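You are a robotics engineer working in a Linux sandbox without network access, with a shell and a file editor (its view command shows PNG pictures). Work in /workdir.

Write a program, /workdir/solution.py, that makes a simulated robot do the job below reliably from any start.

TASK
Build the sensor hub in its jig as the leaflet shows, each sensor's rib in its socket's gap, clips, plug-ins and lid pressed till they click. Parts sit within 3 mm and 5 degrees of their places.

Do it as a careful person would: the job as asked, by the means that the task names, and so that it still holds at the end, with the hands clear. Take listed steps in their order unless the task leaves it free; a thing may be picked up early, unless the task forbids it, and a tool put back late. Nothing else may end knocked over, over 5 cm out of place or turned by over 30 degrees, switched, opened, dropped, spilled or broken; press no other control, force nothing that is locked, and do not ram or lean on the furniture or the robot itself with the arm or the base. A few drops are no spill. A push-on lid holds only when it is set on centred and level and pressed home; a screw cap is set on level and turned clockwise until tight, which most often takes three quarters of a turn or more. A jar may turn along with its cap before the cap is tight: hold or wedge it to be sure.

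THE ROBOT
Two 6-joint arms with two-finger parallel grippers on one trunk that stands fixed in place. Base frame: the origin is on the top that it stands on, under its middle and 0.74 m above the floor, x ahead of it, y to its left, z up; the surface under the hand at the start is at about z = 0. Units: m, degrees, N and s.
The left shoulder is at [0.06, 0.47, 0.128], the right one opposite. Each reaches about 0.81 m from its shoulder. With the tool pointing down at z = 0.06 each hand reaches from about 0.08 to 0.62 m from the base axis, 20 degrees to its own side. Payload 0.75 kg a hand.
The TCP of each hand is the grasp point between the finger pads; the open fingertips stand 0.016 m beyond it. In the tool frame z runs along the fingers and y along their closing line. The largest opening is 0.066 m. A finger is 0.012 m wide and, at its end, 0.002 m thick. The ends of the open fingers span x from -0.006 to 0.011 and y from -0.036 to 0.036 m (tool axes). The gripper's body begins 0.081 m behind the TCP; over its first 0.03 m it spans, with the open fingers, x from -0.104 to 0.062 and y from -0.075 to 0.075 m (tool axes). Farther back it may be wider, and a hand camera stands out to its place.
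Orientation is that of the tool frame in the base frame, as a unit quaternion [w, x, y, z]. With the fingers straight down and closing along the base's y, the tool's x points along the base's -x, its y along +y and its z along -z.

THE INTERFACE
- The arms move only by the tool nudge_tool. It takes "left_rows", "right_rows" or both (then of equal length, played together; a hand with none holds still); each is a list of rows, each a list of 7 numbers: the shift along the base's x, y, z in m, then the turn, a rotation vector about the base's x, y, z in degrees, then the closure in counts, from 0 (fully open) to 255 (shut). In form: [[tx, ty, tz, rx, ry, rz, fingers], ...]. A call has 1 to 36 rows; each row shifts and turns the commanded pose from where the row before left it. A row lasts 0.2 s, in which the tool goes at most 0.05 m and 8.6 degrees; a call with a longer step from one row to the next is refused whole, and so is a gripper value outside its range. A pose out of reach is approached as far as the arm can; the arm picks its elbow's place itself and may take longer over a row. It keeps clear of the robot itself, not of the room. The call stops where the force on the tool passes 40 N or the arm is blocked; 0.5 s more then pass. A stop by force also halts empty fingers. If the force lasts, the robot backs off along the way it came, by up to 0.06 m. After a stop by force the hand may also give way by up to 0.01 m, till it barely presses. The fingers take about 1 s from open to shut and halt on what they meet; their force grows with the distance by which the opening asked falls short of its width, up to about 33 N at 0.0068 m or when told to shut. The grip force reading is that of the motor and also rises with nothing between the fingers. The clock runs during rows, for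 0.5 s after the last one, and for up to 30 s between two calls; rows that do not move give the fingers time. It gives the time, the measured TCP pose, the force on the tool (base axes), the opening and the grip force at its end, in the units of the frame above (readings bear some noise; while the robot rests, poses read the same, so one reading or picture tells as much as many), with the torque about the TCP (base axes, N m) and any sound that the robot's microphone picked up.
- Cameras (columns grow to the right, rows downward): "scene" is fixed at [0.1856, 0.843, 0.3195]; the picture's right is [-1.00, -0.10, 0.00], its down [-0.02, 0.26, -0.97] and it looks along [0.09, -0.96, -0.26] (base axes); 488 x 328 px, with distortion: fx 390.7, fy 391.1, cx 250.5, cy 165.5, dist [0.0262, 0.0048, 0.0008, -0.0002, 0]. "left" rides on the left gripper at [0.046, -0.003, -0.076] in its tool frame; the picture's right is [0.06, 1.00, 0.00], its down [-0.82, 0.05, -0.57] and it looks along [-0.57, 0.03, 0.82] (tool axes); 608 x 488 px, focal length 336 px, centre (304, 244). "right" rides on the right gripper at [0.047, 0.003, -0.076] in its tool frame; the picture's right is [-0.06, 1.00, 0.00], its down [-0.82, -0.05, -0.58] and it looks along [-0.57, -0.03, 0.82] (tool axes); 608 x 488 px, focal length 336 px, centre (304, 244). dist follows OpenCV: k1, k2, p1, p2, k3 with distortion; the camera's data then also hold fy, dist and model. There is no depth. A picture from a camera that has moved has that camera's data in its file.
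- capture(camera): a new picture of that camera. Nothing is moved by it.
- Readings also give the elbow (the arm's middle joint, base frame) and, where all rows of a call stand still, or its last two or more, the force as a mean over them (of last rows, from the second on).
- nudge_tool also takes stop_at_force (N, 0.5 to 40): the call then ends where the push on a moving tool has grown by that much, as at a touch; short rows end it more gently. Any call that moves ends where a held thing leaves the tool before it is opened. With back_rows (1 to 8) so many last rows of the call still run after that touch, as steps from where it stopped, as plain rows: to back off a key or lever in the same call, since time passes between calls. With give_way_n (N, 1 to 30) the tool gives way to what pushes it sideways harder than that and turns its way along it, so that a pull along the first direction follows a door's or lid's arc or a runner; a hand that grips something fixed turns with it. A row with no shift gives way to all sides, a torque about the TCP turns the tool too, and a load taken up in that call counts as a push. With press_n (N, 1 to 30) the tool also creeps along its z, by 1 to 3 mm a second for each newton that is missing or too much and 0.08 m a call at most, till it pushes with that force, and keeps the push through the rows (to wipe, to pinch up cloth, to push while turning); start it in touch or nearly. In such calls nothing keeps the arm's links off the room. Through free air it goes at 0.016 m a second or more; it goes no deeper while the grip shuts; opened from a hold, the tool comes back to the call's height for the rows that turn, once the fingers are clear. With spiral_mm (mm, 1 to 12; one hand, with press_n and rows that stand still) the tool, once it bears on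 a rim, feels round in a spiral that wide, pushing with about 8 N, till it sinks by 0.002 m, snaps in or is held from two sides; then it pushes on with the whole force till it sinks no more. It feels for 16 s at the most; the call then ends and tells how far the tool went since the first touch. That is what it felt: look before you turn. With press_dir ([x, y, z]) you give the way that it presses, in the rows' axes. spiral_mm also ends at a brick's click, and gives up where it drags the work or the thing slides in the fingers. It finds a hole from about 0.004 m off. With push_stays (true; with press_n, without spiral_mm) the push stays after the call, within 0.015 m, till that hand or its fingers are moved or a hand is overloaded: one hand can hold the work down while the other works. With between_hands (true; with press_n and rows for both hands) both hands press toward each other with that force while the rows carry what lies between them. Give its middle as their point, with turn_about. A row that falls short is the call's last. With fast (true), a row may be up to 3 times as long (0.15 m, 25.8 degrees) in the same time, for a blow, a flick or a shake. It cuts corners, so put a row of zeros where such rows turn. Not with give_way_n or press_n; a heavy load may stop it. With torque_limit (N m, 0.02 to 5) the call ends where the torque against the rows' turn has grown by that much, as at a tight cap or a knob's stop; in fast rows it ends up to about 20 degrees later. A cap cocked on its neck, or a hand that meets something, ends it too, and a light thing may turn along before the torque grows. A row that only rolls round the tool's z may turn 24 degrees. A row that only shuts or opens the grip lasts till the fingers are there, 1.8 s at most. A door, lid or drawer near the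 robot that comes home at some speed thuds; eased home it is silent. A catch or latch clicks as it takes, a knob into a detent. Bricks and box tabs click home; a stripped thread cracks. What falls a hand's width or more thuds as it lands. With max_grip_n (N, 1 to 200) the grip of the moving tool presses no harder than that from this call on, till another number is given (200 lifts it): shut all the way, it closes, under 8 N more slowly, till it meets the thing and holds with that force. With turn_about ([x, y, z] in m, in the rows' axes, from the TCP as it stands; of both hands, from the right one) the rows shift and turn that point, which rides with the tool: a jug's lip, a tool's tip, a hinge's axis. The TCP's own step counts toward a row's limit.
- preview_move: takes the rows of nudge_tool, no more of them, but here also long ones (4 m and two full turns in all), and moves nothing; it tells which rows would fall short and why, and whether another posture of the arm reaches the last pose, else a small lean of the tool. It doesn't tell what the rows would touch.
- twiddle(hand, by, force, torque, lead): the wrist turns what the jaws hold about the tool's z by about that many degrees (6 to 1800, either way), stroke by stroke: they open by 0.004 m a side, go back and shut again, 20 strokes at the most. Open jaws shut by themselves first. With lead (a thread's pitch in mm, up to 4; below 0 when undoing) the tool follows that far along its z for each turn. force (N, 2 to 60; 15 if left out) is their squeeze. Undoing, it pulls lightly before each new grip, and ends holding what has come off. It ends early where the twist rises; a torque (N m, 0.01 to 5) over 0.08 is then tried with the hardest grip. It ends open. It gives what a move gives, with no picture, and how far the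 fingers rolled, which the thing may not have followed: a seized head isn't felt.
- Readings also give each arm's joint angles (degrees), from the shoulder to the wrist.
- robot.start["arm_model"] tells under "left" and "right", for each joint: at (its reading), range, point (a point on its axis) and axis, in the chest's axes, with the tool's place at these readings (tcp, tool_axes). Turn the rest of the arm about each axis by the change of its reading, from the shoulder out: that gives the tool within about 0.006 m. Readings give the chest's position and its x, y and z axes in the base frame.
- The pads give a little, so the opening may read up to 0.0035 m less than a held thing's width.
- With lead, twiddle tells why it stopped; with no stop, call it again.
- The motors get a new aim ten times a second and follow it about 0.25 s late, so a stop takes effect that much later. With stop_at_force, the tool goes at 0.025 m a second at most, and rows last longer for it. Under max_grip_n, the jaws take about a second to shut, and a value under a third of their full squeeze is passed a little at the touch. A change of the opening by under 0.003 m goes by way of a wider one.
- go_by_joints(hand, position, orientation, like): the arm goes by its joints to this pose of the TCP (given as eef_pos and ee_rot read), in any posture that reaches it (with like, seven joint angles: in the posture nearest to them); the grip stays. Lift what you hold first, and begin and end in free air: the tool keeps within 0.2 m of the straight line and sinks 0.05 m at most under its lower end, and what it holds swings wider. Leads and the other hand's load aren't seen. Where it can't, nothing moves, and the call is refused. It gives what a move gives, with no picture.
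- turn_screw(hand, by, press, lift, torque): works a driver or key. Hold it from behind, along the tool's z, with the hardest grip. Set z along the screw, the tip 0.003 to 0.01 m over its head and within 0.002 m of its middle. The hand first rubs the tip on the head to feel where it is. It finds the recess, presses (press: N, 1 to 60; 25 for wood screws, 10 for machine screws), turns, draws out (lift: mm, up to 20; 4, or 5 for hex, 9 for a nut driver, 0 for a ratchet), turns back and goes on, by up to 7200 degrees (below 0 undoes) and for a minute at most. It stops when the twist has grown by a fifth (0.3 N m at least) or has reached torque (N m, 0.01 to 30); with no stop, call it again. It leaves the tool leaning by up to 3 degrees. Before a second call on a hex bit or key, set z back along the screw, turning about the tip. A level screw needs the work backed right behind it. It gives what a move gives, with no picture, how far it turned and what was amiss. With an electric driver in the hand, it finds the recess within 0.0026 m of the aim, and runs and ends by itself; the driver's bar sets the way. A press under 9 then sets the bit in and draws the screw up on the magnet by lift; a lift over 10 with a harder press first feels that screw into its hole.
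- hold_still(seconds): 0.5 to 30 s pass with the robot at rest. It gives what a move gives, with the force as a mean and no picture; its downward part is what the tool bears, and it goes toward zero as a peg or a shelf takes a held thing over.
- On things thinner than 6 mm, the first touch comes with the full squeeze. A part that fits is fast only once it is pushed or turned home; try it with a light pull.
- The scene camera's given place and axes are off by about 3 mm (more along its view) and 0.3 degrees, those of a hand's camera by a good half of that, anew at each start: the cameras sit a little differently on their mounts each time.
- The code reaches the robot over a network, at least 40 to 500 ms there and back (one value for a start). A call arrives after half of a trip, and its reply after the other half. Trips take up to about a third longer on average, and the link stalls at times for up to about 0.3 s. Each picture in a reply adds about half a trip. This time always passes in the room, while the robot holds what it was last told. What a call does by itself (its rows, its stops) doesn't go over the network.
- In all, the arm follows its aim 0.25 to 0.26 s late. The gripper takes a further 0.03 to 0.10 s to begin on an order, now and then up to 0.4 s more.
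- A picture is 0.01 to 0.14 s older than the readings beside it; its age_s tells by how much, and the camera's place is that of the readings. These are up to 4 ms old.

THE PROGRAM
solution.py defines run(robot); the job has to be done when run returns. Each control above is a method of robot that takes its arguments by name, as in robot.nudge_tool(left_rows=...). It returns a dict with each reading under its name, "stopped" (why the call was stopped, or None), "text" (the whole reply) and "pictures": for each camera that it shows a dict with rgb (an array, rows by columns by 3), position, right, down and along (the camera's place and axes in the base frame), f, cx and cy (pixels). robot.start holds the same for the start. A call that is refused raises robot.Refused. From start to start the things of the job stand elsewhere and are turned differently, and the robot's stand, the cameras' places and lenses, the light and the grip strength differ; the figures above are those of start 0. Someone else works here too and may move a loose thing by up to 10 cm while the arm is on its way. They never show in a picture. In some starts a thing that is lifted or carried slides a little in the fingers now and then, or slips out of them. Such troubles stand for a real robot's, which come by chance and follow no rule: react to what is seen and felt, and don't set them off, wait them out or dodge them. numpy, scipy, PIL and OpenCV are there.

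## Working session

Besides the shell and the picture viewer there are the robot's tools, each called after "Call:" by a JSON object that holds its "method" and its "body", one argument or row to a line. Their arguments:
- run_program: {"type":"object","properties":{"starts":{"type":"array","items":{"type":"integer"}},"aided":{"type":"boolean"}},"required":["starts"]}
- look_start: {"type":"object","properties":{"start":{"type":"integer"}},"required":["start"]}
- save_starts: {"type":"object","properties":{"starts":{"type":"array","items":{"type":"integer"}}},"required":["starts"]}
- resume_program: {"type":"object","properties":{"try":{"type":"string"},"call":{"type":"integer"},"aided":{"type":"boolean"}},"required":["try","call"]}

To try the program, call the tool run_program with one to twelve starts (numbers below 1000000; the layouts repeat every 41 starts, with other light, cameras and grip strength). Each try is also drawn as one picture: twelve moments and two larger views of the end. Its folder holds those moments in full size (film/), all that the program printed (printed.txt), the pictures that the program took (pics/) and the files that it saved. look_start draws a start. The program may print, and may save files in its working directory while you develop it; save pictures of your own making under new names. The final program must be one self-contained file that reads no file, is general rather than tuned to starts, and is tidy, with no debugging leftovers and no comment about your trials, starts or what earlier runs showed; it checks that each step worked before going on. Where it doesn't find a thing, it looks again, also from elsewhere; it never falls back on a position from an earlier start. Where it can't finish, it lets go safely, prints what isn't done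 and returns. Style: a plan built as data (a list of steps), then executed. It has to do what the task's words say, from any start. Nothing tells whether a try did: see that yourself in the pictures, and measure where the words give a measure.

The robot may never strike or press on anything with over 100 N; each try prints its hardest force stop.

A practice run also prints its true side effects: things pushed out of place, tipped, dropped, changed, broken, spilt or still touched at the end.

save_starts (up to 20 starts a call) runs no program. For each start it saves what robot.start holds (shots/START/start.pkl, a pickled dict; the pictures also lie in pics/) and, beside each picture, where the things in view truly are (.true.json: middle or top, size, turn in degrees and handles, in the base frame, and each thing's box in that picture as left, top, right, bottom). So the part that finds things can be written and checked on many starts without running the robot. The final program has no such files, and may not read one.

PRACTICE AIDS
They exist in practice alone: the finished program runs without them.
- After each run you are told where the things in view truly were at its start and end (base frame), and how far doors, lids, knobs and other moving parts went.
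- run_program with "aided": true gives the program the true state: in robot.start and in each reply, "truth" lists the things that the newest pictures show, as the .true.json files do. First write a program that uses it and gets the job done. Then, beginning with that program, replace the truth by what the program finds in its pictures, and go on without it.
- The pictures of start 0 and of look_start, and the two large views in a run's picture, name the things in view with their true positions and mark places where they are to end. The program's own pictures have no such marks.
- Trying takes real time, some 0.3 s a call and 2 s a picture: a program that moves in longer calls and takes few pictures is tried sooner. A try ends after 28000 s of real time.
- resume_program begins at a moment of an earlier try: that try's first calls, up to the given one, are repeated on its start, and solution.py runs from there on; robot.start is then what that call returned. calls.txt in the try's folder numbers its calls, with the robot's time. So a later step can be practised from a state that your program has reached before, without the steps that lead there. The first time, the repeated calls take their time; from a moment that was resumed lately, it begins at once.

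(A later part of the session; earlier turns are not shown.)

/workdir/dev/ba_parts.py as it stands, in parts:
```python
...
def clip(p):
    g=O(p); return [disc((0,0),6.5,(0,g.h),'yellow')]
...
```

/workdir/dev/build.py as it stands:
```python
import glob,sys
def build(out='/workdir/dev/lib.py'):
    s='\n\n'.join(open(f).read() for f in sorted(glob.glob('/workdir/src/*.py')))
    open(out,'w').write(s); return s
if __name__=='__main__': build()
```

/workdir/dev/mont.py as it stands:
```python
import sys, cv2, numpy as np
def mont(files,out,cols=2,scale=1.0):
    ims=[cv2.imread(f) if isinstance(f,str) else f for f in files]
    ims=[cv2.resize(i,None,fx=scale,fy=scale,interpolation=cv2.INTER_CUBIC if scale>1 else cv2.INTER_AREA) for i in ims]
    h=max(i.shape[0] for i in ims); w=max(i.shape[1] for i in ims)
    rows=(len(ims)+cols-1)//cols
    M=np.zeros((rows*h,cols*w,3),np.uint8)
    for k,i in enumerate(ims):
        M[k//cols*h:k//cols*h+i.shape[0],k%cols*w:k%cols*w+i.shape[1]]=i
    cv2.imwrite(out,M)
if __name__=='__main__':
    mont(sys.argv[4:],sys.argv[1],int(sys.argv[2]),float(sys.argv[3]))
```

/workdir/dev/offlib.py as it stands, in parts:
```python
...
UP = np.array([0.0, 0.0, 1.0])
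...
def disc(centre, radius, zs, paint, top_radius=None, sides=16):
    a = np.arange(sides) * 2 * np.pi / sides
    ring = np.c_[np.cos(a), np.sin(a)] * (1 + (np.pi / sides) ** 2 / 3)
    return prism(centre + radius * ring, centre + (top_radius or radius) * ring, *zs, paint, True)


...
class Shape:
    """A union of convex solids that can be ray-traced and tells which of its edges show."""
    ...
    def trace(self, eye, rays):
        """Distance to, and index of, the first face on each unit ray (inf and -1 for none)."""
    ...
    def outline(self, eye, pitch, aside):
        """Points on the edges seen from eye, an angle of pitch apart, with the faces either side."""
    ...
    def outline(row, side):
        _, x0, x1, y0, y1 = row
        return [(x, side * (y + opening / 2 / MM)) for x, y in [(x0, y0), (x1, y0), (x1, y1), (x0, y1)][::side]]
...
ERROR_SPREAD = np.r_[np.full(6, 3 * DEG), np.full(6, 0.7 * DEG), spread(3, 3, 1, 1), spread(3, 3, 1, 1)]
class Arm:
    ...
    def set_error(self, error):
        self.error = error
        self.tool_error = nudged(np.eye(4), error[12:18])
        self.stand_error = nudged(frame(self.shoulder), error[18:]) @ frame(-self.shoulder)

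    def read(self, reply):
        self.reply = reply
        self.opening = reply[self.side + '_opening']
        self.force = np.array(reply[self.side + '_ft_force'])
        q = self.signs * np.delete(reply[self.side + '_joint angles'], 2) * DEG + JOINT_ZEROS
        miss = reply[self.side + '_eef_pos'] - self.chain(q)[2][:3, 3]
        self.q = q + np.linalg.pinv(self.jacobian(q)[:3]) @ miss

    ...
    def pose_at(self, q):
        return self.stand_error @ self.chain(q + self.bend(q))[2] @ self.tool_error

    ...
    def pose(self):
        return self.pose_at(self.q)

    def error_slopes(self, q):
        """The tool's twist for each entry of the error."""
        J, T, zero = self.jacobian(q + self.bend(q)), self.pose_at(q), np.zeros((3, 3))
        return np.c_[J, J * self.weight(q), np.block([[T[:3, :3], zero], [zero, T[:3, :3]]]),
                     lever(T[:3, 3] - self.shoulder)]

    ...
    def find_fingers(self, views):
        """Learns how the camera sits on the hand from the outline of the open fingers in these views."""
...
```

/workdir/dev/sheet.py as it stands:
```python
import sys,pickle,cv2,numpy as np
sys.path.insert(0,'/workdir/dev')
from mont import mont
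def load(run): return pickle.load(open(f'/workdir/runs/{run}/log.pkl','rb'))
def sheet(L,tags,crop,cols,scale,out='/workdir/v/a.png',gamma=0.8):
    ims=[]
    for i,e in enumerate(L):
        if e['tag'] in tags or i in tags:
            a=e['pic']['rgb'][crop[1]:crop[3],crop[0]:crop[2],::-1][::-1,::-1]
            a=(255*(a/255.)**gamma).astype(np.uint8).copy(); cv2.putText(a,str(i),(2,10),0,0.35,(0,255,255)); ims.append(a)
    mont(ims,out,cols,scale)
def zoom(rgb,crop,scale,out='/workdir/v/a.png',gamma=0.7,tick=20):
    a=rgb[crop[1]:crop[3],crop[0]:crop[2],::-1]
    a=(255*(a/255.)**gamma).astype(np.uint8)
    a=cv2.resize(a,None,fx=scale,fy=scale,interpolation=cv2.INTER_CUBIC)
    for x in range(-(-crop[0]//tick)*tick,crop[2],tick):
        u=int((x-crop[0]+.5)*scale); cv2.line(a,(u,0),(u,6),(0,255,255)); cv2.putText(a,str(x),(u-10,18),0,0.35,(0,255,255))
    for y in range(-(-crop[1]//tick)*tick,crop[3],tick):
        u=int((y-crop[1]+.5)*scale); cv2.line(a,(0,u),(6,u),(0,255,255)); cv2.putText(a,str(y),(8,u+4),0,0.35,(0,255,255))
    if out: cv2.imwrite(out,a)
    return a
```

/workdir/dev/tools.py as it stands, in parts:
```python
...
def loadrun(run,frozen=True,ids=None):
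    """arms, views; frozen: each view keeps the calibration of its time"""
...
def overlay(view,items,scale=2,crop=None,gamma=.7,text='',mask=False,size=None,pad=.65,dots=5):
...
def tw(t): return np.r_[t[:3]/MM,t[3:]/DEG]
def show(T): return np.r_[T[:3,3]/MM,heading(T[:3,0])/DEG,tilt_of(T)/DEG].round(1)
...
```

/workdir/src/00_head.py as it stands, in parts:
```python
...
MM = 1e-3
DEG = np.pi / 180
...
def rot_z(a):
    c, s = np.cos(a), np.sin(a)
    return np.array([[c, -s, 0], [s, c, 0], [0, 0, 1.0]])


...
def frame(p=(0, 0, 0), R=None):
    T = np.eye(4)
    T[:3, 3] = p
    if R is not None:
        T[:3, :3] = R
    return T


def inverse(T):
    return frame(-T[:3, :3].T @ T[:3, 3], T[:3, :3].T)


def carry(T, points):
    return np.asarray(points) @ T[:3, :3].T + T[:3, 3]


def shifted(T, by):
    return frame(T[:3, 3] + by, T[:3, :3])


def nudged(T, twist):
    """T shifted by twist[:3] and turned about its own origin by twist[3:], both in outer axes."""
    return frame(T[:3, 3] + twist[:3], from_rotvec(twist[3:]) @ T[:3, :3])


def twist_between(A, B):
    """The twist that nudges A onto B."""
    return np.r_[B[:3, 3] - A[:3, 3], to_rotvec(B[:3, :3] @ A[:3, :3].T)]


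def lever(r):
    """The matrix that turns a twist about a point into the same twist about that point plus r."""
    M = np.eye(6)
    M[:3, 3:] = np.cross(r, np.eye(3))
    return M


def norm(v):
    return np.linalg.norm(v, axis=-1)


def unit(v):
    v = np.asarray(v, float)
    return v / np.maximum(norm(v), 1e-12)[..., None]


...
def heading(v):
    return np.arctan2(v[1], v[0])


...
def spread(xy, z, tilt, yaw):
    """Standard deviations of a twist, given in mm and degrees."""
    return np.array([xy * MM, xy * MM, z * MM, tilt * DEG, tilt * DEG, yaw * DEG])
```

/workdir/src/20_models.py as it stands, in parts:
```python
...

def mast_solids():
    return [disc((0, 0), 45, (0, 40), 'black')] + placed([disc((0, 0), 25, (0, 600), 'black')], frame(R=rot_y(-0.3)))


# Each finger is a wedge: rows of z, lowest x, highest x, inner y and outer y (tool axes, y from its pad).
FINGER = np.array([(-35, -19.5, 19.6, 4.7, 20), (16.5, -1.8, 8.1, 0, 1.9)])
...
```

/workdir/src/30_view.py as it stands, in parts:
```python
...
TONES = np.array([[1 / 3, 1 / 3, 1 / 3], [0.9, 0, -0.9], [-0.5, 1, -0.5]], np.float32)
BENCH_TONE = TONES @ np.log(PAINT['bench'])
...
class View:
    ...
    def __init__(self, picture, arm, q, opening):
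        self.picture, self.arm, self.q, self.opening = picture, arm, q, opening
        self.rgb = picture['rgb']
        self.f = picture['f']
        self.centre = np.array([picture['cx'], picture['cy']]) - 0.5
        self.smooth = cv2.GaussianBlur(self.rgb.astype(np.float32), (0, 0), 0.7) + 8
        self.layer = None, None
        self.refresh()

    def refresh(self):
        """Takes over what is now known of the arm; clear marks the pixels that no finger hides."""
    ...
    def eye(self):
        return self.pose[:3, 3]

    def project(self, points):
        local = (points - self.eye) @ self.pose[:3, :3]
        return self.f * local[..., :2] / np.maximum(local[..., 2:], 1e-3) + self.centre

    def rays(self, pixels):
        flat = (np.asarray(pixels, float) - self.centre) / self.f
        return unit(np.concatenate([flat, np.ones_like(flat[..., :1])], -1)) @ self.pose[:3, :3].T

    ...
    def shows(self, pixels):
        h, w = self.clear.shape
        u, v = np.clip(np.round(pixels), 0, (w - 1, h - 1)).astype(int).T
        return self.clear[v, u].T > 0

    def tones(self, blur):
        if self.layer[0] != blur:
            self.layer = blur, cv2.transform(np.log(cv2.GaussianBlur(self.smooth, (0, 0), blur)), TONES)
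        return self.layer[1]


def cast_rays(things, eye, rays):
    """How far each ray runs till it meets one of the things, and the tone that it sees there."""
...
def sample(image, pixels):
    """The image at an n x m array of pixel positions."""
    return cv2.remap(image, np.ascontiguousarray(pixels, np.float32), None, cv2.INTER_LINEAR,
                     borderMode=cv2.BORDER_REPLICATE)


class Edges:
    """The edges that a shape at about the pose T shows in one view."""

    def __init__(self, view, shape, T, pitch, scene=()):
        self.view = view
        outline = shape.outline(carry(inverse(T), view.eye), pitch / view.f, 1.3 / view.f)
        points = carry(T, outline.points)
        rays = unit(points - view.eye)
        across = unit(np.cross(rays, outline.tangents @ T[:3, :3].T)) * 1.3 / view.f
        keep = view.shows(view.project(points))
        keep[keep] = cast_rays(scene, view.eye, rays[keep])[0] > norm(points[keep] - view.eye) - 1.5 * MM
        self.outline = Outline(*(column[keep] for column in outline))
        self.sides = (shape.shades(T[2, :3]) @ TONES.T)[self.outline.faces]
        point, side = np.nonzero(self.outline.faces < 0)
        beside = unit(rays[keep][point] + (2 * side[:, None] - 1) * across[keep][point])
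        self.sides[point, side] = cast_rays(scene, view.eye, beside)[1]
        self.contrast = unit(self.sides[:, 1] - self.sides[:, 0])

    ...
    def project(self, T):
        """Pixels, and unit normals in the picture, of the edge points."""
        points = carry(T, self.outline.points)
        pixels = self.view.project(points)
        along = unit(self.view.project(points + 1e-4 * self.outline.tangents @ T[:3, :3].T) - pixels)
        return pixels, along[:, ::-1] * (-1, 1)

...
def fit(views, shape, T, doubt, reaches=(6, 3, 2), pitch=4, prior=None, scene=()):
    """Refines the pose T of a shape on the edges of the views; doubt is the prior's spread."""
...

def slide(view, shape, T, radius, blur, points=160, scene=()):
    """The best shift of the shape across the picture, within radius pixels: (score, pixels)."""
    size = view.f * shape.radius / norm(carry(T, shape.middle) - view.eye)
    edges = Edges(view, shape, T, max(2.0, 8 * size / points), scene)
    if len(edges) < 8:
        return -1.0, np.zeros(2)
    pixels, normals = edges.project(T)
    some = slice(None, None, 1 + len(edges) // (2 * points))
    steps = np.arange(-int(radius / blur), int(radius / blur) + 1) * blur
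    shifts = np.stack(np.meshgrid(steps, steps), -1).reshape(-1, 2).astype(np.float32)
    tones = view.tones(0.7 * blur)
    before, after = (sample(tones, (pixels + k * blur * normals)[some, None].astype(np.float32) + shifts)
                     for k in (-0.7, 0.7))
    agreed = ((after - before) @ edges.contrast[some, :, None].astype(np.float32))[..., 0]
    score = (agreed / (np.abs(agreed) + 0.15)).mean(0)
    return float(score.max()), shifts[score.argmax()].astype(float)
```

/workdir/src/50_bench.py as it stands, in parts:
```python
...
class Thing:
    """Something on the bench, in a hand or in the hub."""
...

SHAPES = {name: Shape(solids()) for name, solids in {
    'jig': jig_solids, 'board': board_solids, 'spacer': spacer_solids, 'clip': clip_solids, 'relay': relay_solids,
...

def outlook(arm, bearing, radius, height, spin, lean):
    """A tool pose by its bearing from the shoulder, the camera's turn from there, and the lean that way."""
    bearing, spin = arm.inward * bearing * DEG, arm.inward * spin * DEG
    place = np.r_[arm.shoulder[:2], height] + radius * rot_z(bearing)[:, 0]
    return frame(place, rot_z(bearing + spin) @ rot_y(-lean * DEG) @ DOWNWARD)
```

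View /workdir/v/a.png

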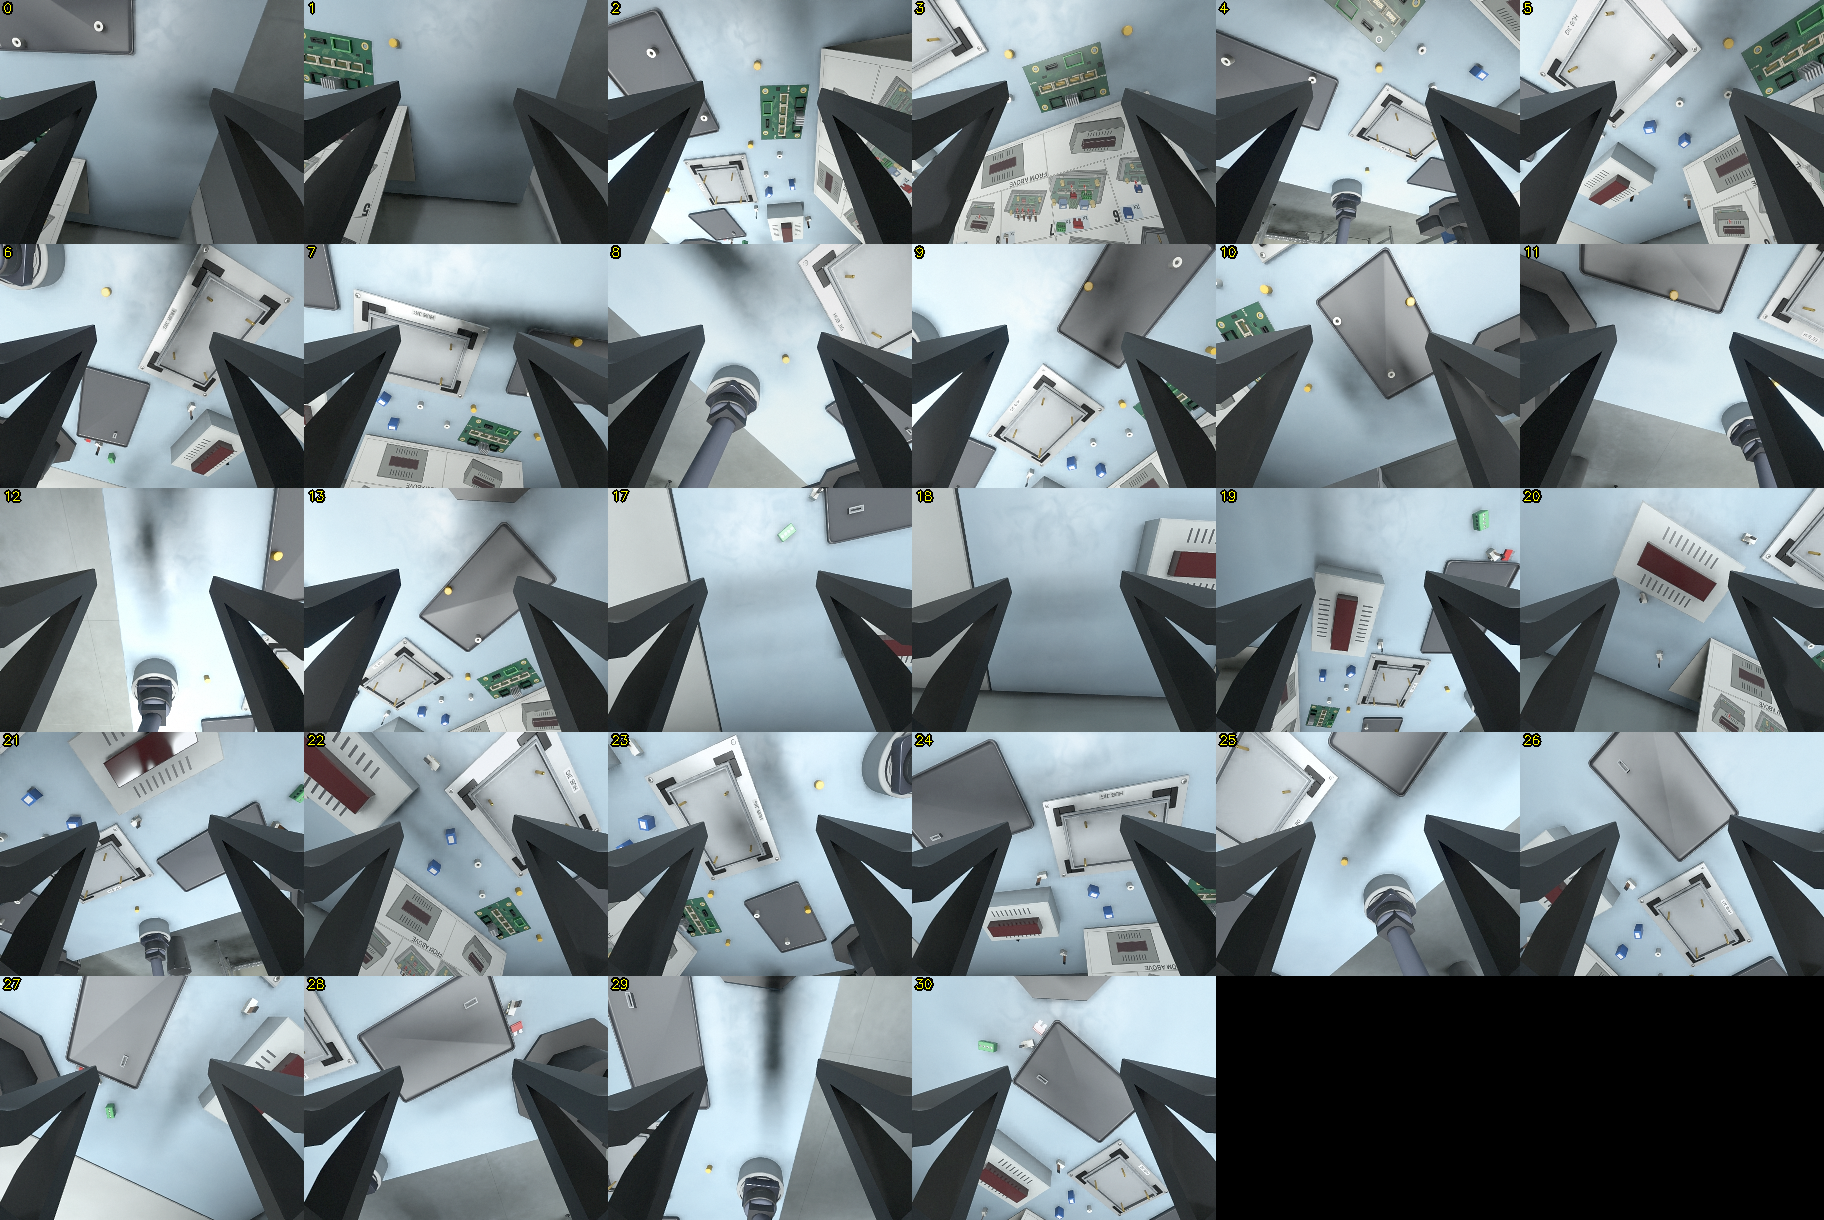

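```bash
cd /workdir; python3 - <<'EOF'
p='/workdir/src/30_view.py'; s=open(p).read()
a=s.index("def slide(")
s=s[:a]+'''def search(views, shape, guesses, radius, step, points=120):
    """Slides each guessed pose over the bench, up to radius each way: (score, pose) for each, best first."""
    steps = np.arange(-round(radius / step), round(radius / step) + 1) * step
    shifts = np.stack(np.meshgrid(steps, steps, 0), -1).reshape(-1, 3)
    agreed, seen = np.zeros((2, len(guesses), len(shifts)))
    for view in views:
        distance = norm(carry(guesses[0], shape.middle) - view.eye)
        blur = max(1.2, view.f * step / distance)
        tones = np.dstack([view.tones(0.6 * blur), view.clear])
        R = view.pose[:3, :3]
        moves = (shifts @ R).astype(np.float32)
        for k, T in enumerate(guesses):
            edges = Edges(view, shape, T, max(2.0, 10 * view.f * shape.radius / distance / points), whole=True)
            some = slice(None, None, 1 + len(edges) // (2 * points))
            sides = []
            for side in (-0.7, 0.7):
                beside = carry(T, edges.outline.points[some]) + side * blur * distance / view.f * edges.across[some]
                local = ((beside - view.eye) @ R).astype(np.float32)[:, None] + moves
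                flat = local[..., :2] / np.maximum(local[..., 2:], 0.01)
                sides.append(sample(tones, flat * view.f + view.centre.astype(np.float32)))
            clear = sides[0][..., 3] * sides[1][..., 3]
            match = ((sides[1] - sides[0])[..., :3] @ edges.contrast[some, :, None].astype(np.float32))[..., 0]
            agreed[k] += (clear * match / (np.abs(match) + 0.15)).mean(0)
            seen[k] += clear.mean(0)
    scores = agreed / (seen + 0.3)
    return sorted(((s.max(), shifted(T, shifts[s.argmax()])) for s, T in zip(scores, guesses)), key=lambda r: -r[0])
'''
s=s.replace("def __init__(self, view, shape, T, pitch, scene=()):","def __init__(self, view, shape, T, pitch, scene=(), whole=False):")
s=s.replace('''        across = unit(np.cross(rays, outline.tangents @ T[:3, :3].T)) * 1.3 / view.f
        keep = view.shows(view.project(points))
''','''        keep = view.shows(view.project(points)) | whole
''')
s=s.replace('''        self.sides = (shape.shades''','''        self.across = unit(np.cross(rays[keep], self.outline.tangents @ T[:3, :3].T))
        self.sides = (shape.shades''')
s=s.replace("(2 * side[:, None] - 1) * across[keep][point])","(2 * side[:, None] - 1) * self.across[point] * 1.3 / view.f)")
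s=s.replace('''        if self.layer[0] != blur:
            self.layer = blur, cv2.transform(np.log(cv2.GaussianBlur(self.smooth, (0, 0), blur)), TONES)
        return self.layer[1]
''','''        return cv2.transform(cv2.log(cv2.GaussianBlur(self.smooth, (0, 0), blur)), TONES)

    def share(self, shape, T):
        """How much of the shape lies in the clear part of the picture."""
        return self.shows(self.project(carry(T, shape.corners))).mean()
''').replace("        self.layer = None, None\n","")
open(p,'w').write(s)
p='/workdir/src/00_head.py'; s=open(p).read()
s=s.replace('''def twist_between''','''def turned(T, angle, about=None):
    """T turned about the upright through a point, by default its own origin."""
    about = T[:3, 3] if about is None else about
    return frame(about, rot_z(angle)) @ frame(-about) @ T


def twist_between''')
open(p,'w').write(s)
EOF
cat > src/55_calibrate.py <<'EOF'
# ---------------------------------------------------------------------------- calibration

Sighting = namedtuple('Sighting', 'view thing in_tool whiten')


def sighting(view, thing, found):
    """What a fit in one view says of a thing's pose in the tool's frame, and how firmly."""
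    arm_doubt = lever(found.pose[:3, 3] - view.tool[:3, 3]) * spread(0.3, 0.3, 0.07, 0.07)
    doubt = np.linalg.inv(found.information / 4 + np.diag(spread(50, 50, 20, 20) ** -2)) + arm_doubt @ arm_doubt.T
    return Sighting(view, thing, inverse(view.tool) @ found.pose, np.linalg.inv(np.linalg.cholesky(doubt)))


def adjust(arms, sightings, rounds=4):
    """Finds the arms' errors, and the poses of the things lying flat on the bench, that agree with the sightings."""
    things = list(dict.fromkeys(s.thing for s in sightings))
    sizes = [len(ERROR_SPREAD)] * len(arms) + [6] * len(things)
    columns = {key: slice(end - size, end) for key, size, end in zip(arms + things, sizes, np.cumsum(sizes))}
    stiffness = np.concatenate([ERROR_SPREAD] * len(arms) + [spread(300, 0.2, 0.05, 90)] * len(things)) ** -2
    for _ in range(rounds):
        level = [twist_between(t.pose, frame(t.pose[:3, 3] * (1, 1, 0), rot_z(heading(t.pose[:, 0])))) for t in things]
        normal, pull = np.diag(stiffness), stiffness * np.concatenate([-arm.error for arm in arms] + level)
        for s in sightings:
            arm = s.view.arm
            tool = arm.pose_at(s.view.q)
            slopes = np.zeros((6, len(pull)))
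            slopes[:, columns[arm]] = s.whiten @ lever(s.thing.pose[:3, 3] - tool[:3, 3]) @ arm.error_slopes(s.view.q)
            slopes[:, columns[s.thing]] = -s.whiten
            miss = s.whiten @ twist_between(tool @ s.in_tool, s.thing.pose)
            weight = 1 / np.sqrt(1 + miss @ miss / 10)
            normal += weight * slopes.T @ slopes
            pull += weight * slopes.T @ miss
        step = np.linalg.solve(normal, pull)
        for arm in arms:
            arm.set_error(arm.error + step[columns[arm]])
        for thing in things:
            thing.pose = nudged(thing.pose, step[columns[thing]])


def spot(view, shape, T, radius, turns):
    """The best fit of a large shape in one view whose pose is only roughly known."""
    starts = search([view], shape, [turned(T, turn * DEG) for turn in turns], radius, 5 * MM)[:2]
    fits = [fit([view], shape, start, spread(20, 15, 5, 5), (12, 8, 5, 3, 2), 5) for _, start in starts]
    return max(fits, key=lambda found: found.score)


def find_jig(arms, views):
    """The jig and its sightings, by which the arms are calibrated as they come in."""
    jig = Thing('jig', frame(WORK_MIDDLE))
    share = lambda view: view.share(jig.shape, jig.pose)
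    fits = [spot(view, jig.shape, jig.pose, 0.13, range(0, 180, 6)) for view in sorted(views, key=share)[-4:]]
    best = max(fits, key=lambda found: found.score)
    trace('jig first', [round(f.score, 2) for f in fits])  #dev
    if best.score < 0.4:
        return None, []
    jig.pose, sightings = best.pose, []
    for view in sorted(views, key=share, reverse=True):
        view.refresh()
        if share(view) > 0.3:
            found = spot(view, jig.shape, jig.pose, 0.06, (-8, -4, 0, 4, 8))
            trace('jig', view.id, share(view), found.score, twist_between(jig.pose, found.pose) / spread(1, 1, 1, 1))  #dev
            if found.score > 0.42:
                sightings.append(sighting(view, jig, found))
                adjust(arms, sightings)
    for view in views:
        view.refresh()
    studs = Shape([solid for solid in jig.shape.solids if solid.paint == 'brass'])
    jig.pose = max((jig.pose, turned(jig.pose, np.pi)),
                   key=lambda T: search([s.view for s in sightings], studs, [T], MM, MM)[0][0])
    return jig, sightings


def recalibrate(arms, views, things, reaches):
    """Fits the large things in each view by itself, and adjusts the arms to all those sightings."""
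    sightings = []
    for view, thing in itertools.product(views, things):
        if thing.name in LANDMARKS and view.share(thing.shape, thing.pose) > 0.25 and norm(thing.middle - view.eye) < 0.55:
            found = fit([view], thing.shape, thing.pose, spread(10, 10, 3, 3), reaches,
                        scene=[other for other in things if other is not thing])
            if found.score > 0.45:
                sightings.append(sighting(view, thing, found))
    adjust(arms, sightings, 6)
    for view in views:
        view.refresh()
    return sightings
EOF
cat >> src/50_bench.py <<'EOF'


WORK_MIDDLE = (0.25, 0, 0)
LANDMARKS = ('jig', 'board', 'lid', 'tray')
EOF
cd dev; cat > t.py <<'EOF'
from tools import *
for s in (41,5,9,19,27,29,35,38):
    devlog.QUIET=s!=41
    A,V=loadrun(f'008_start{s}',False); arms=list(A.values()); views=list(V.values()); t=time.time()
    for a in arms: a.find_fingers([v for v in views if v.arm is a])
    for v in views: v.refresh()
    jig,S=find_jig(arms,views); n=len(S); S=recalibrate(arms,views,[jig],(4,2,2))
    R=np.array([tw(twist_between(x.view.tool@x.in_tool,jig.pose)) for x in S])
    print(s,show(jig.pose),n,len(S),np.median(abs(R),0),abs(R).max(0),round(time.time()-t,1))
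    pickle.dump(({k:(a.error,a.mount) for k,a in A.items()},jig.pose),open(f'../v/cal{s}.pkl','wb'))
EOF
python3 t.py
```

```text
fingers 0.999 [ 2.91  1.36 -2.83 -0.09  0.07  0.16]
fingers 0.997 [ 0.22  1.09 -0.91 -0.01 -0.15 -0.18]
jig first [np.float64(0.85), np.float64(0.79), np.float64(0.72), np.float64(0.53)]
jig 2 1 0.666 [-27.4   22.45 -28.19   3.01   0.83  -3.04]
jig 9 1 0.726 [  8.5  -17.71   4.13  -0.75   0.63  -0.08]
jig 13 0.912 0.673 [0.52 3.65 4.23 0.09 0.23 0.1 ]
jig 19 1 0.717 [21.59 12.98  0.73  0.44 -1.77  0.46]
jig 23 0.998 0.849 [ 1.43  1.87  0.51  0.32  0.12 -0.1 ]
jig 26 1 0.763 [ 0.19 -1.23 -0.14 -0.06 -0.03  0.07]
jig 30 0.996 0.684 [-1.04 -0.93  0.36 -0.2   0.13 -0.02]
jig 6 0.983 0.793 [ 0.84 -0.44 -0.1   0.07  0.21 -0.01]
jig 31 0.845 0.799 [-0.69  0.86 -0.06 -0.14  0.14 -0.03]
jig 4 0.812 0.699 [ 1.5   2.01  1.79  0.23 -0.28 -0.25]
jig 24 0.75 0.763 [ 0.96  0.99  0.26  0.04 -0.03 -0.01]
jig 21 0.737 0.73 [ 1.56 -1.95  3.27  0.03 -1.09 -0.13]
jig 7 0.647 0.743 [-0.1  -1.37 -0.4   0.31  0.12 -0.07]
jig 14 0.696 0.751 [-0.55 -0.62 -0.46  0.09  0.06  0.01]
jig 5 0.707 0.84 [-0.22 -0.25  0.1   0.25  0.11 -0.08]
jig 33 0.621 0.759 [-0.28  0.02 -0.16  0.06  0.14  0.05]
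jig 22 0.578 0.84 [-0.08  0.51 -0.2  -0.04  0.1  -0.04]
jig 16 0.578 0.71 [-0.27 -0.35  0.51 -0.08 -0.02 -0.02]
jig 15 0.651 0.799 [-0.16 -0.11  0.11  0.02  0.01  0.04]
jig 32 0.414 0.798 [ 0.01 -0.16  0.22 -0.02 -0.13  0.01]
jig 25 0.364 0.778 [-0.25  0.32  0.92 -0.34  0.83 -0.03]
jig 8 0.36 0.75 [-0.49  0.09  0.94  0.6  -0.52  0.11]
41 [293.   -4.1   0.  -90.7   0. ] 22 23 [0.12 0.18 0.19 0.06 0.09 0.04] [2.21 2.75 4.45 1.82 1.26 0.4 ] 6.0
5 [209.1   1.2   0.   89.7   0. ] 22 21 [0.1  0.2  0.17 0.18 0.09 0.05] [3.66 8.89 8.41 1.4  0.95 0.5 ] 6.4
9 [243.6 -54.    0.  -90.4   0. ] 22 22 [0.12 0.14 0.29 0.09 0.17 0.04] [2.4  3.21 3.92 3.02 0.58 0.29] 6.5
19 [294.2   3.    0.  -89.3   0. ] 22 22 [0.12 0.22 0.17 0.06 0.07 0.02] [1.62 2.62 2.81 0.33 0.86 0.1 ] 6.2
27 [298.2  -1.5   0.  -90.2   0. ] 22 24 [0.17 0.25 0.27 0.08 0.11 0.02] [1.88 2.61 6.84 3.17 0.87 0.31] 6.1
29 [286.8   1.    0.  -90.2   0. ] 22 22 [0.14 0.16 0.25 0.07 0.09 0.02] [4.07 3.09 6.34 0.37 1.61 0.52] 5.9
35 [242.1 -50.4   0.  -90.2   0. ] 24 23 [0.18 0.17 0.35 0.13 0.18 0.04] [ 4.77 10.76  9.99  2.78  0.83  0.79] 6.5
38 [295.9   3.7   0.  -89.3   0. ] 22 23 [0.16 0.22 0.19 0.09 0.09 0.03] [4.27 2.46 6.34 3.32 1.38 0.53] 6.2
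```

```bash
cd /workdir/dev; cat >> tools.py <<'EOF'
def calrun(s):
    A,V=loadrun(f'008_start{s}',False); C,J=pickle.load(open(f'/workdir/v/cal{s}.pkl','rb'))
    for k,a in A.items(): a.set_error(C[k][0]); a.mount=C[k][1]
    for v in V.values(): v.refresh()
    return list(A.values()),list(V.values()),Thing('jig',J)
EOF
cat > t.py <<'EOF'
from tools import *
import warnings; warnings.simplefilter('ignore')
ims=[]
for s in (41,5,19,29):
    arms,views,jig=calrun(s)
    X,Y=np.meshgrid(np.arange(.85,-.3,-.002),np.arange(.75,-.75,-.002),indexing='ij'); P=np.dstack([X,Y,X*0+.004]); L=[]
    for v in views:
        px=v.project(P); c=sample(v.smooth,np.clip(px,-10,1000)); c[~v.shows(px)|(norm(P-v.eye)>.65)]=np.nan; L.append(c)
    M=np.nan_to_num(np.nanmedian(L,0)); ims.append(np.clip(255*(M/255)**.8,0,255).astype(np.uint8)[...,::-1])
mont(ims,'../v/a.png',2)
EOF
python3 t.py
```

```text
(no output)
```

View /workdir/v/a.png

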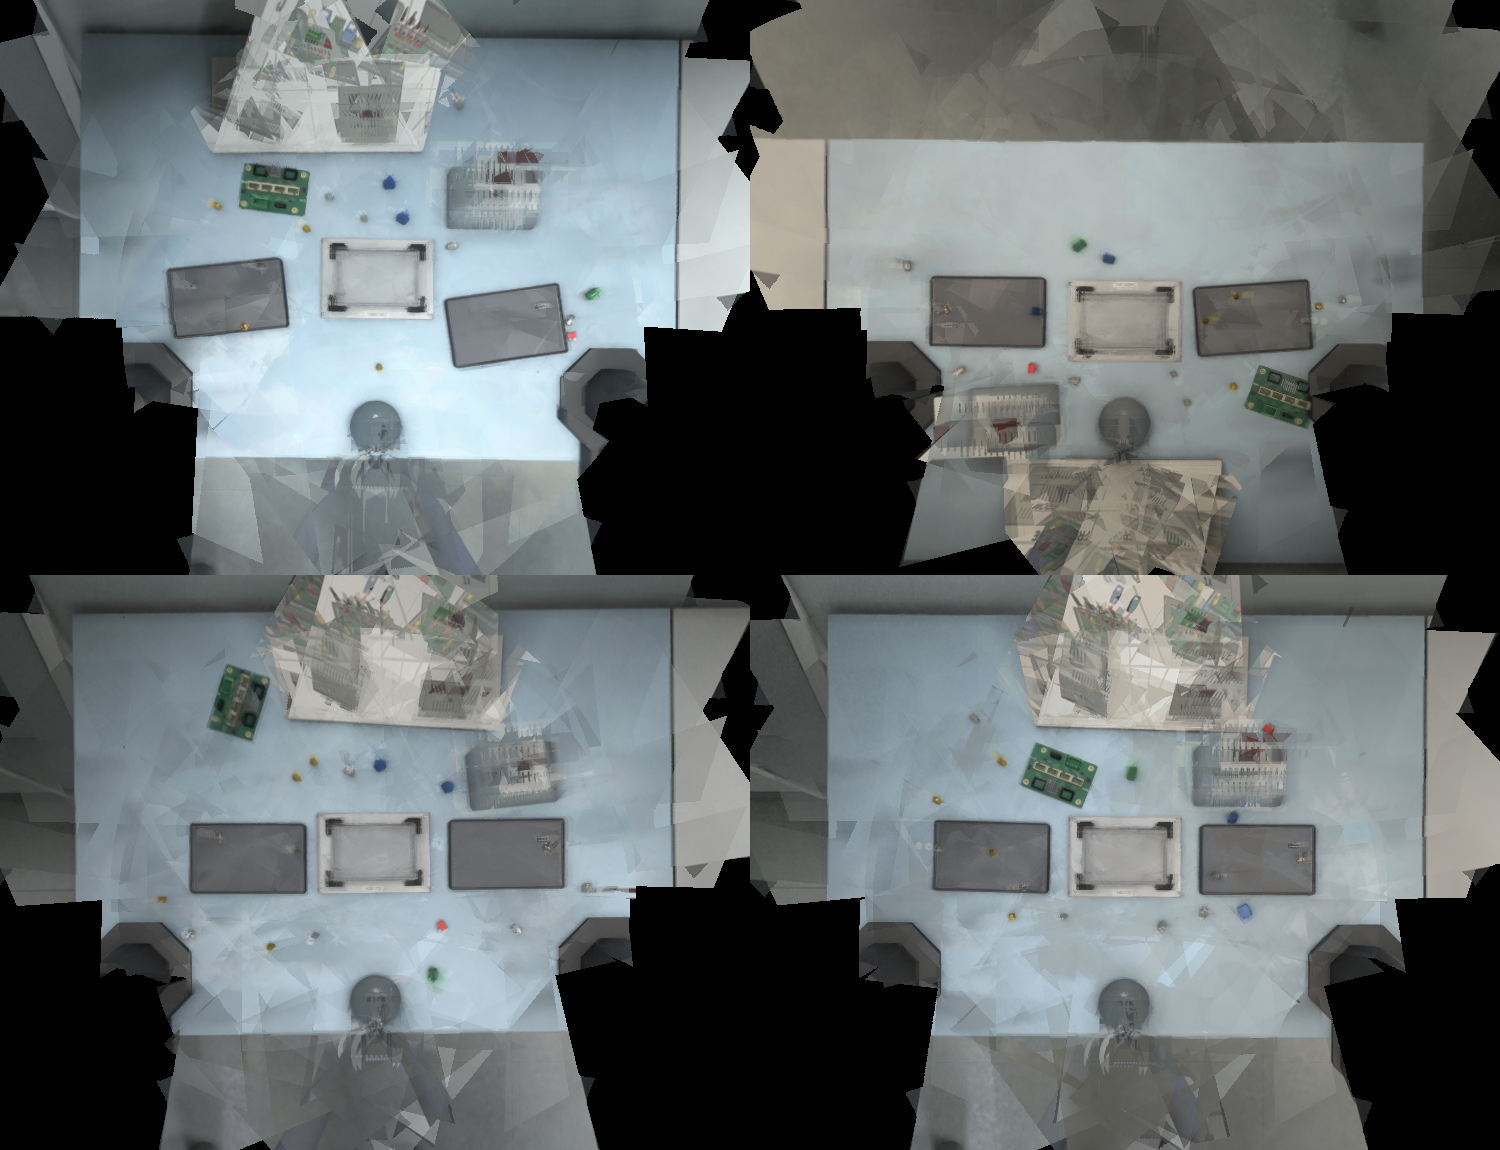

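```bash
cd /workdir; cat > src/60_find.py <<'EOF'
# ---------------------------------------------------------------------------- finding things

def grid(pitch, z, xs=BENCH_X, ys=BENCH_Y):
    return np.stack(np.meshgrid(np.arange(*xs, pitch), np.arange(*ys, pitch), z, indexing='ij'), -1)[:, :, 0]


def middling(layers, weights):
    """The weighted median of a stack of layers."""
    order = layers.argsort(0)
    total = np.take_along_axis(np.broadcast_to(weights, layers.shape), order, 0).cumsum(0)
    middle = np.take_along_axis(order, (total >= total[-1] / 2).argmax(0)[None], 0)
    return np.take_along_axis(layers, middle, 0)[0]


def colour_cast(views):
    """How the tones in one camera's views differ from those of the paints, judged by the bare bench."""
    points = grid(0.01, 0, (0.05, 0.5), (-0.45, 0.45)).reshape(1, -1, 3)
    tones = np.concatenate([sample(v.tones(2), v.project(points))[v.shows(v.project(points))] for v in views])
    return np.median(tones[tones[:, 1] < np.median(tones[:, 1])], 0) - BENCH_TONE


def from_above(views, points):
    """The tones that the views agree on at a level grid of points."""
    layers, weights = [np.broadcast_to(BENCH_TONE, points.shape)], [np.full(points.shape[:2], 0.01)]
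    for view in views:
        pixels = view.project(points)
        layers.append(sample(view.tones(1.5), pixels) - view.arm.cast)
        weights.append(view.shows(pixels) / norm(points - view.eye) ** 2)
    return middling(np.array(layers, np.float32), np.array(weights, np.float32)[..., None])


def find_large(views, name, level, count=1, scene=(), pitch=4 * MM):
    """Finds things by matching their look from above, at the height of level, and then fitting their edges."""
    shape = SHAPES[name]
    reach = pitch * round(shape.radius / pitch + 3)
    points = grid(pitch, level)
    bench = from_above(views, points)
    bench = cv2.copyMakeBorder(bench, *[round(reach / pitch)] * 4, cv2.BORDER_CONSTANT, value=BENCH_TONE.tolist())
    patch = grid(pitch, level, *[(-reach, reach + pitch / 2)] * 2)
    yaws = np.arange(0, 360 / KINDS[name].turns, 6) * DEG
    likeness = []
    for yaw in yaws:
        look = cast_rays([Thing(name, frame(R=rot_z(yaw)))], 10 * UP, unit(patch.reshape(-1, 3) - 10 * UP))[1]
        look = cv2.GaussianBlur(look.reshape(patch.shape).astype(np.float32), (0, 0), 0.7)
        likeness.append(cv2.matchTemplate(bench, look, cv2.TM_CCOEFF_NORMED))
    best, fits = np.max(likeness, 0), []
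    for _ in range(count + 3):
        cell = np.unravel_index(best.argmax(), best.shape)
        best[norm(points - points[cell]) < 0.6 * shape.radius] = -1
        T = frame(points[cell] * (1, 1, 0), rot_z(yaws[np.argmax([layer[cell] for layer in likeness])]))
        chosen = best_views(views, shape, T, 5)
        guesses = [turned(T, (turn + flip) * DEG) for turn in (-4, 0, 4) for flip in range(0, 360, 180 * KINDS[name].turns)]
        T = search(chosen, shape, guesses, shape.radius / 4, 4 * MM)[0][1]
        fits.append(fit(chosen, shape, T, spread(15, 1, 0.5, 5), (8, 5, 3, 2), 6, scene=scene))
    fits.sort(key=lambda found: -found.score)
    trace(name, [round(float(f.score), 2) for f in fits])  #dev
    return [Thing(name, found.pose) for found in fits[:count] if found.score > 0.3]


def best_views(views, shape, T, count):
    worth = [view.share(shape, T) / norm(carry(T, shape.middle) - view.eye) for view in views]
    return [views[k] for k in np.argsort(worth)[::-1][:count] if worth[k] > 0]
EOF
python3 - <<'EOF'
p='/workdir/src/50_bench.py'; s=open(p).read()
a=s.index("SHAPES = {"); b=s.index("def outlook")
s=s[:a]+s[b:]
s+="BENCH_X, BENCH_Y = (-0.24, 0.78), (-0.59, 0.59)\n"
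open(p,'w').write(s)
p='/workdir/src/20_models.py'; s=open(p).read()
s=s.replace("# Each finger is a wedge",'''# turns: in how many turns about its upright it is the same.  rests: its other ways to lie, in degrees about x and y.
Kind = namedtuple('Kind', 'solids count turns rests', defaults=[1, 1, []])
KINDS = {
    'jig': Kind(jig_solids), 'mast': Kind(mast_solids), 'leaflet': Kind(leaflet_solids), 'foot': Kind(foot_solids),
    'tray': Kind(tray_solids, 2, 2), 'board': Kind(board_solids), 'lid': Kind(lid_solids, 1, 2),
    'spacer': Kind(spacer_solids, 4, 24, [(90, 0)]),
    'clip': Kind(clip_solids, 4, 24, [(90, 0), (180, 0)]),
    'relay': Kind(relay_solids, 2, 2, [(90, 0), (0, 90), (180, 0)]),
    'fuse': Kind(fuse_solids, 1, 2, [(88, 0), (120, 0), (60, 0), (25, 0), (0, 90), (180, 0)]),
    'block': Kind(block_solids, 1, 1, [(90, 0), (-90, 0), (0, 90), (0, -90), (180, 0)]),
    'sensor': Kind(sensor_solids, 4, 1, [(90, -10), (-90, 0), (0, 90), (0, -90)]),
}
SHAPES = {name: Shape(kind.solids()) for name, kind in KINDS.items()}
SMALL = [name for name, kind in KINDS.items() if kind.rests]

# Each finger is a wedge''')
s=s.replace("def mast_solids",'''def foot_solids():
    """An arm's foot."""
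    return [disc((0, 0), 108, (0, 2), 'black'), disc((0, 0), 70, (0, 130), 'black')]


def mast_solids''')
open(p,'w').write(s)
p='/workdir/src/30_view.py'; s=open(p).read()
s=s.replace("return self.f * local[..., :2] / np.maximum(local[..., 2:], 1e-3) + self.centre","return self.f * local[..., :2] / np.maximum(local[..., 2:], 0.012) + self.centre")
open(p,'w').write(s)
EOF
cd dev; cat > t.py <<'EOF'
from tools import *
ims=[]
for s in (41,5,9,19,27,29,35,38):
    arms,views,jig=calrun(s); t=time.time()
    for a in arms: a.cast=colour_cast([v for v in views if v.arm is a])
    things=[jig,Thing('mast',np.eye(4))]+[Thing('foot',frame(a.shoulder*(1,1,0))) for a in arms]
    for n,z in (('lid',.05),('board',.003),('tray',.007),('leaflet',0)):
        things+=find_large(views,n,z,KINDS[n].count,things)
    print(s,[a.cast for a in arms],round(time.time()-t,1),*[f'{x.name}{show(x.pose)}' for x in things[4:]])
    if s==9: ims=[overlay(views[i],[(x.name,x.pose) for x in things],.75) for i in (2,3,8,11,20,21,23,28)]
mont(ims,'../v/a.png',4)
EOF
python3 t.py
```

```text
lid [0.67, 0.26, 0.08, 0.06]
board [0.73, 0.39, 0.2, 0.12]
tray [0.59, 0.43, 0.23, 0.18, 0.16]
leaflet [0.75, 0.56, 0.38, 0.19]
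41 [array([5.6 , 0.07, 0.01]), array([5.56, 0.03, 0.02])] 6.0 lid[ 450.2 -230.6    0.6   89.4    0.4] board[473.5 203.9   0.3 -97.3   0.2] tray[ 199.8 -262.    -1.4   98.2    0.3] tray[  -6.  -514.8    0.1    7.2    0. ] leaflet[-164.7  160.8   -0.3  -90.8    0.2]
lid [0.67, 0.18, 0.12, 0.09]
board [0.76, 0.22, 0.09, 0.05]
tray [0.59, 0.38, 0.19, 0.05, 0.04]
leaflet [0.65, 0.64, 0.6, 0.43]
5 [array([5.36, 0.21, 0.01]), array([5.47, 0.18, 0.02])] 5.9 lid[ 22.2 220.    0.3  92.6   0.3] board[  55.8 -316.4    0.3 -108.3    0. ] tray[227.1 275.5  -1.6  89.4   0.3] tray[-108.2  532.9   -0.   131.7    0.1] leaflet[670.9 415.8  -0.2  89.9   0.2]
lid [0.67, 0.19, 0.07, 0.06]
board [0.75, 0.22, 0.21, 0.05]
tray [0.54, 0.47, 0.4, 0.3, 0.25]
leaflet [0.64, 0.55, 0.42, 0.12]
9 [array([ 5.31,  0.06, -0.01]), array([ 5.23,  0.09, -0.02])] 5.8 lid[ 391.5 -381.2    0.5   89.5    0.3] board[ 410.3   41.1    0.5 -110.3    0.1] tray[240.5 210.2   0.3  89.4   0.4] tray[ 93.5 480.    0.8  89.6   0.2] leaflet[-216.5 -172.6    0.   -90.2    0.2]
lid [0.67, 0.17, 0.17, 0.12]
board [0.69, 0.1, 0.06, 0.06]
tray [0.62, 0.6, 0.41, 0.19, 0.15]
leaflet [0.94, 0.67, 0.55, 0.05]
19 [array([5.5 , 0.08, 0.  ]), array([5.29, 0.08, 0.  ])] 5.9 lid[ 445.6 -272.2    1.1   96.3    0.7] board[597.8 273.4   0.5 162.7   0.1] tray[ 292.6 -262.1    0.5   90.7    1.5] tray[282.9 254.   -0.6  90.1   0.5] leaflet[646.7 -39.7   2.  -93.3   1.8]
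lid [0.66, 0.17, 0.12, 0.04]
board [0.77, 0.24, 0.14, 0.11]
tray [0.63, 0.61, 0.28, 0.22, 0.1]
leaflet [0.86, 0.71, 0.62, 0.16]
27 [array([ 5.61,  0.08, -0.02]), array([ 5.54,  0.08, -0.01])] 5.9 lid[ 457.6 -146.8    0.8  103.7    0.4] board[465.1  55.    0.1  43.7   0.4] tray[ 292.2 -266.4   -1.2   89.7    0.6] tray[283.  275.4  -1.3  91.2   0.6] leaflet[659.5  16.2   1.6 -89.6   1.5]
lid [0.67, 0.18, 0.11, 0.06]
board [0.8, 0.43, 0.07, 0.0]
tray [0.65, 0.63, 0.26, 0.17, 0.13]
leaflet [0.86, 0.72, 0.6, 0.15]
29 [array([5.54, 0.07, 0.01]), array([5.31, 0.15, 0.01])] 6.3 lid[ 445.8 -224.2    0.6   89.8    0.4] board[451.9 133.9   0.3  69.    0.1] tray[ 280.7 -263.6   -0.9   89.7    0.6] tray[286.6 267.8  -1.2  88.4   1. ] leaflet[638.1 -33.6   1.9 -91.7   1.6]
lid [0.64, 0.17, 0.15, 0.13]
board [0.81, 0.2, 0.13, 0.12]
tray [0.63, 0.29, 0.25, 0.18, 0.15]
leaflet [0.63, 0.22, 0.15, 0.05]
35 [array([5.46, 0.05, 0.01]), array([5.41, 0.06, 0.02])] 6.4 lid[ 401.5 -275.9    0.6   89.9    0.8] board[408.8  71.8   0.3  89.9   0.2] tray[250.2 204.9  -0.2  91.2   0.5] leaflet[-216.8  -60.7    0.1  -90.1    0. ]
lid [0.65, 0.21, 0.08, 0.04]
board [0.79, 0.1, 0.03, 0.0]
tray [0.6, 0.59, 0.32, 0.22, 0.19]
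leaflet [0.86, 0.77, 0.54, 0.14]
38 [array([5.58, 0.11, 0.01]), array([ 5.4 ,  0.15, -0.  ])] 6.0 lid[ 459.3 -219.2    0.2   90.7    0.6] board[455.7 352.2   0.5  95.1   0.1] tray[ 293.9 -261.4   -1.3   90.7    0.7] tray[286.9 269.5   0.5  90.7   0.7] leaflet[653.8  15.5   1.8 -85.9   1.6]
```

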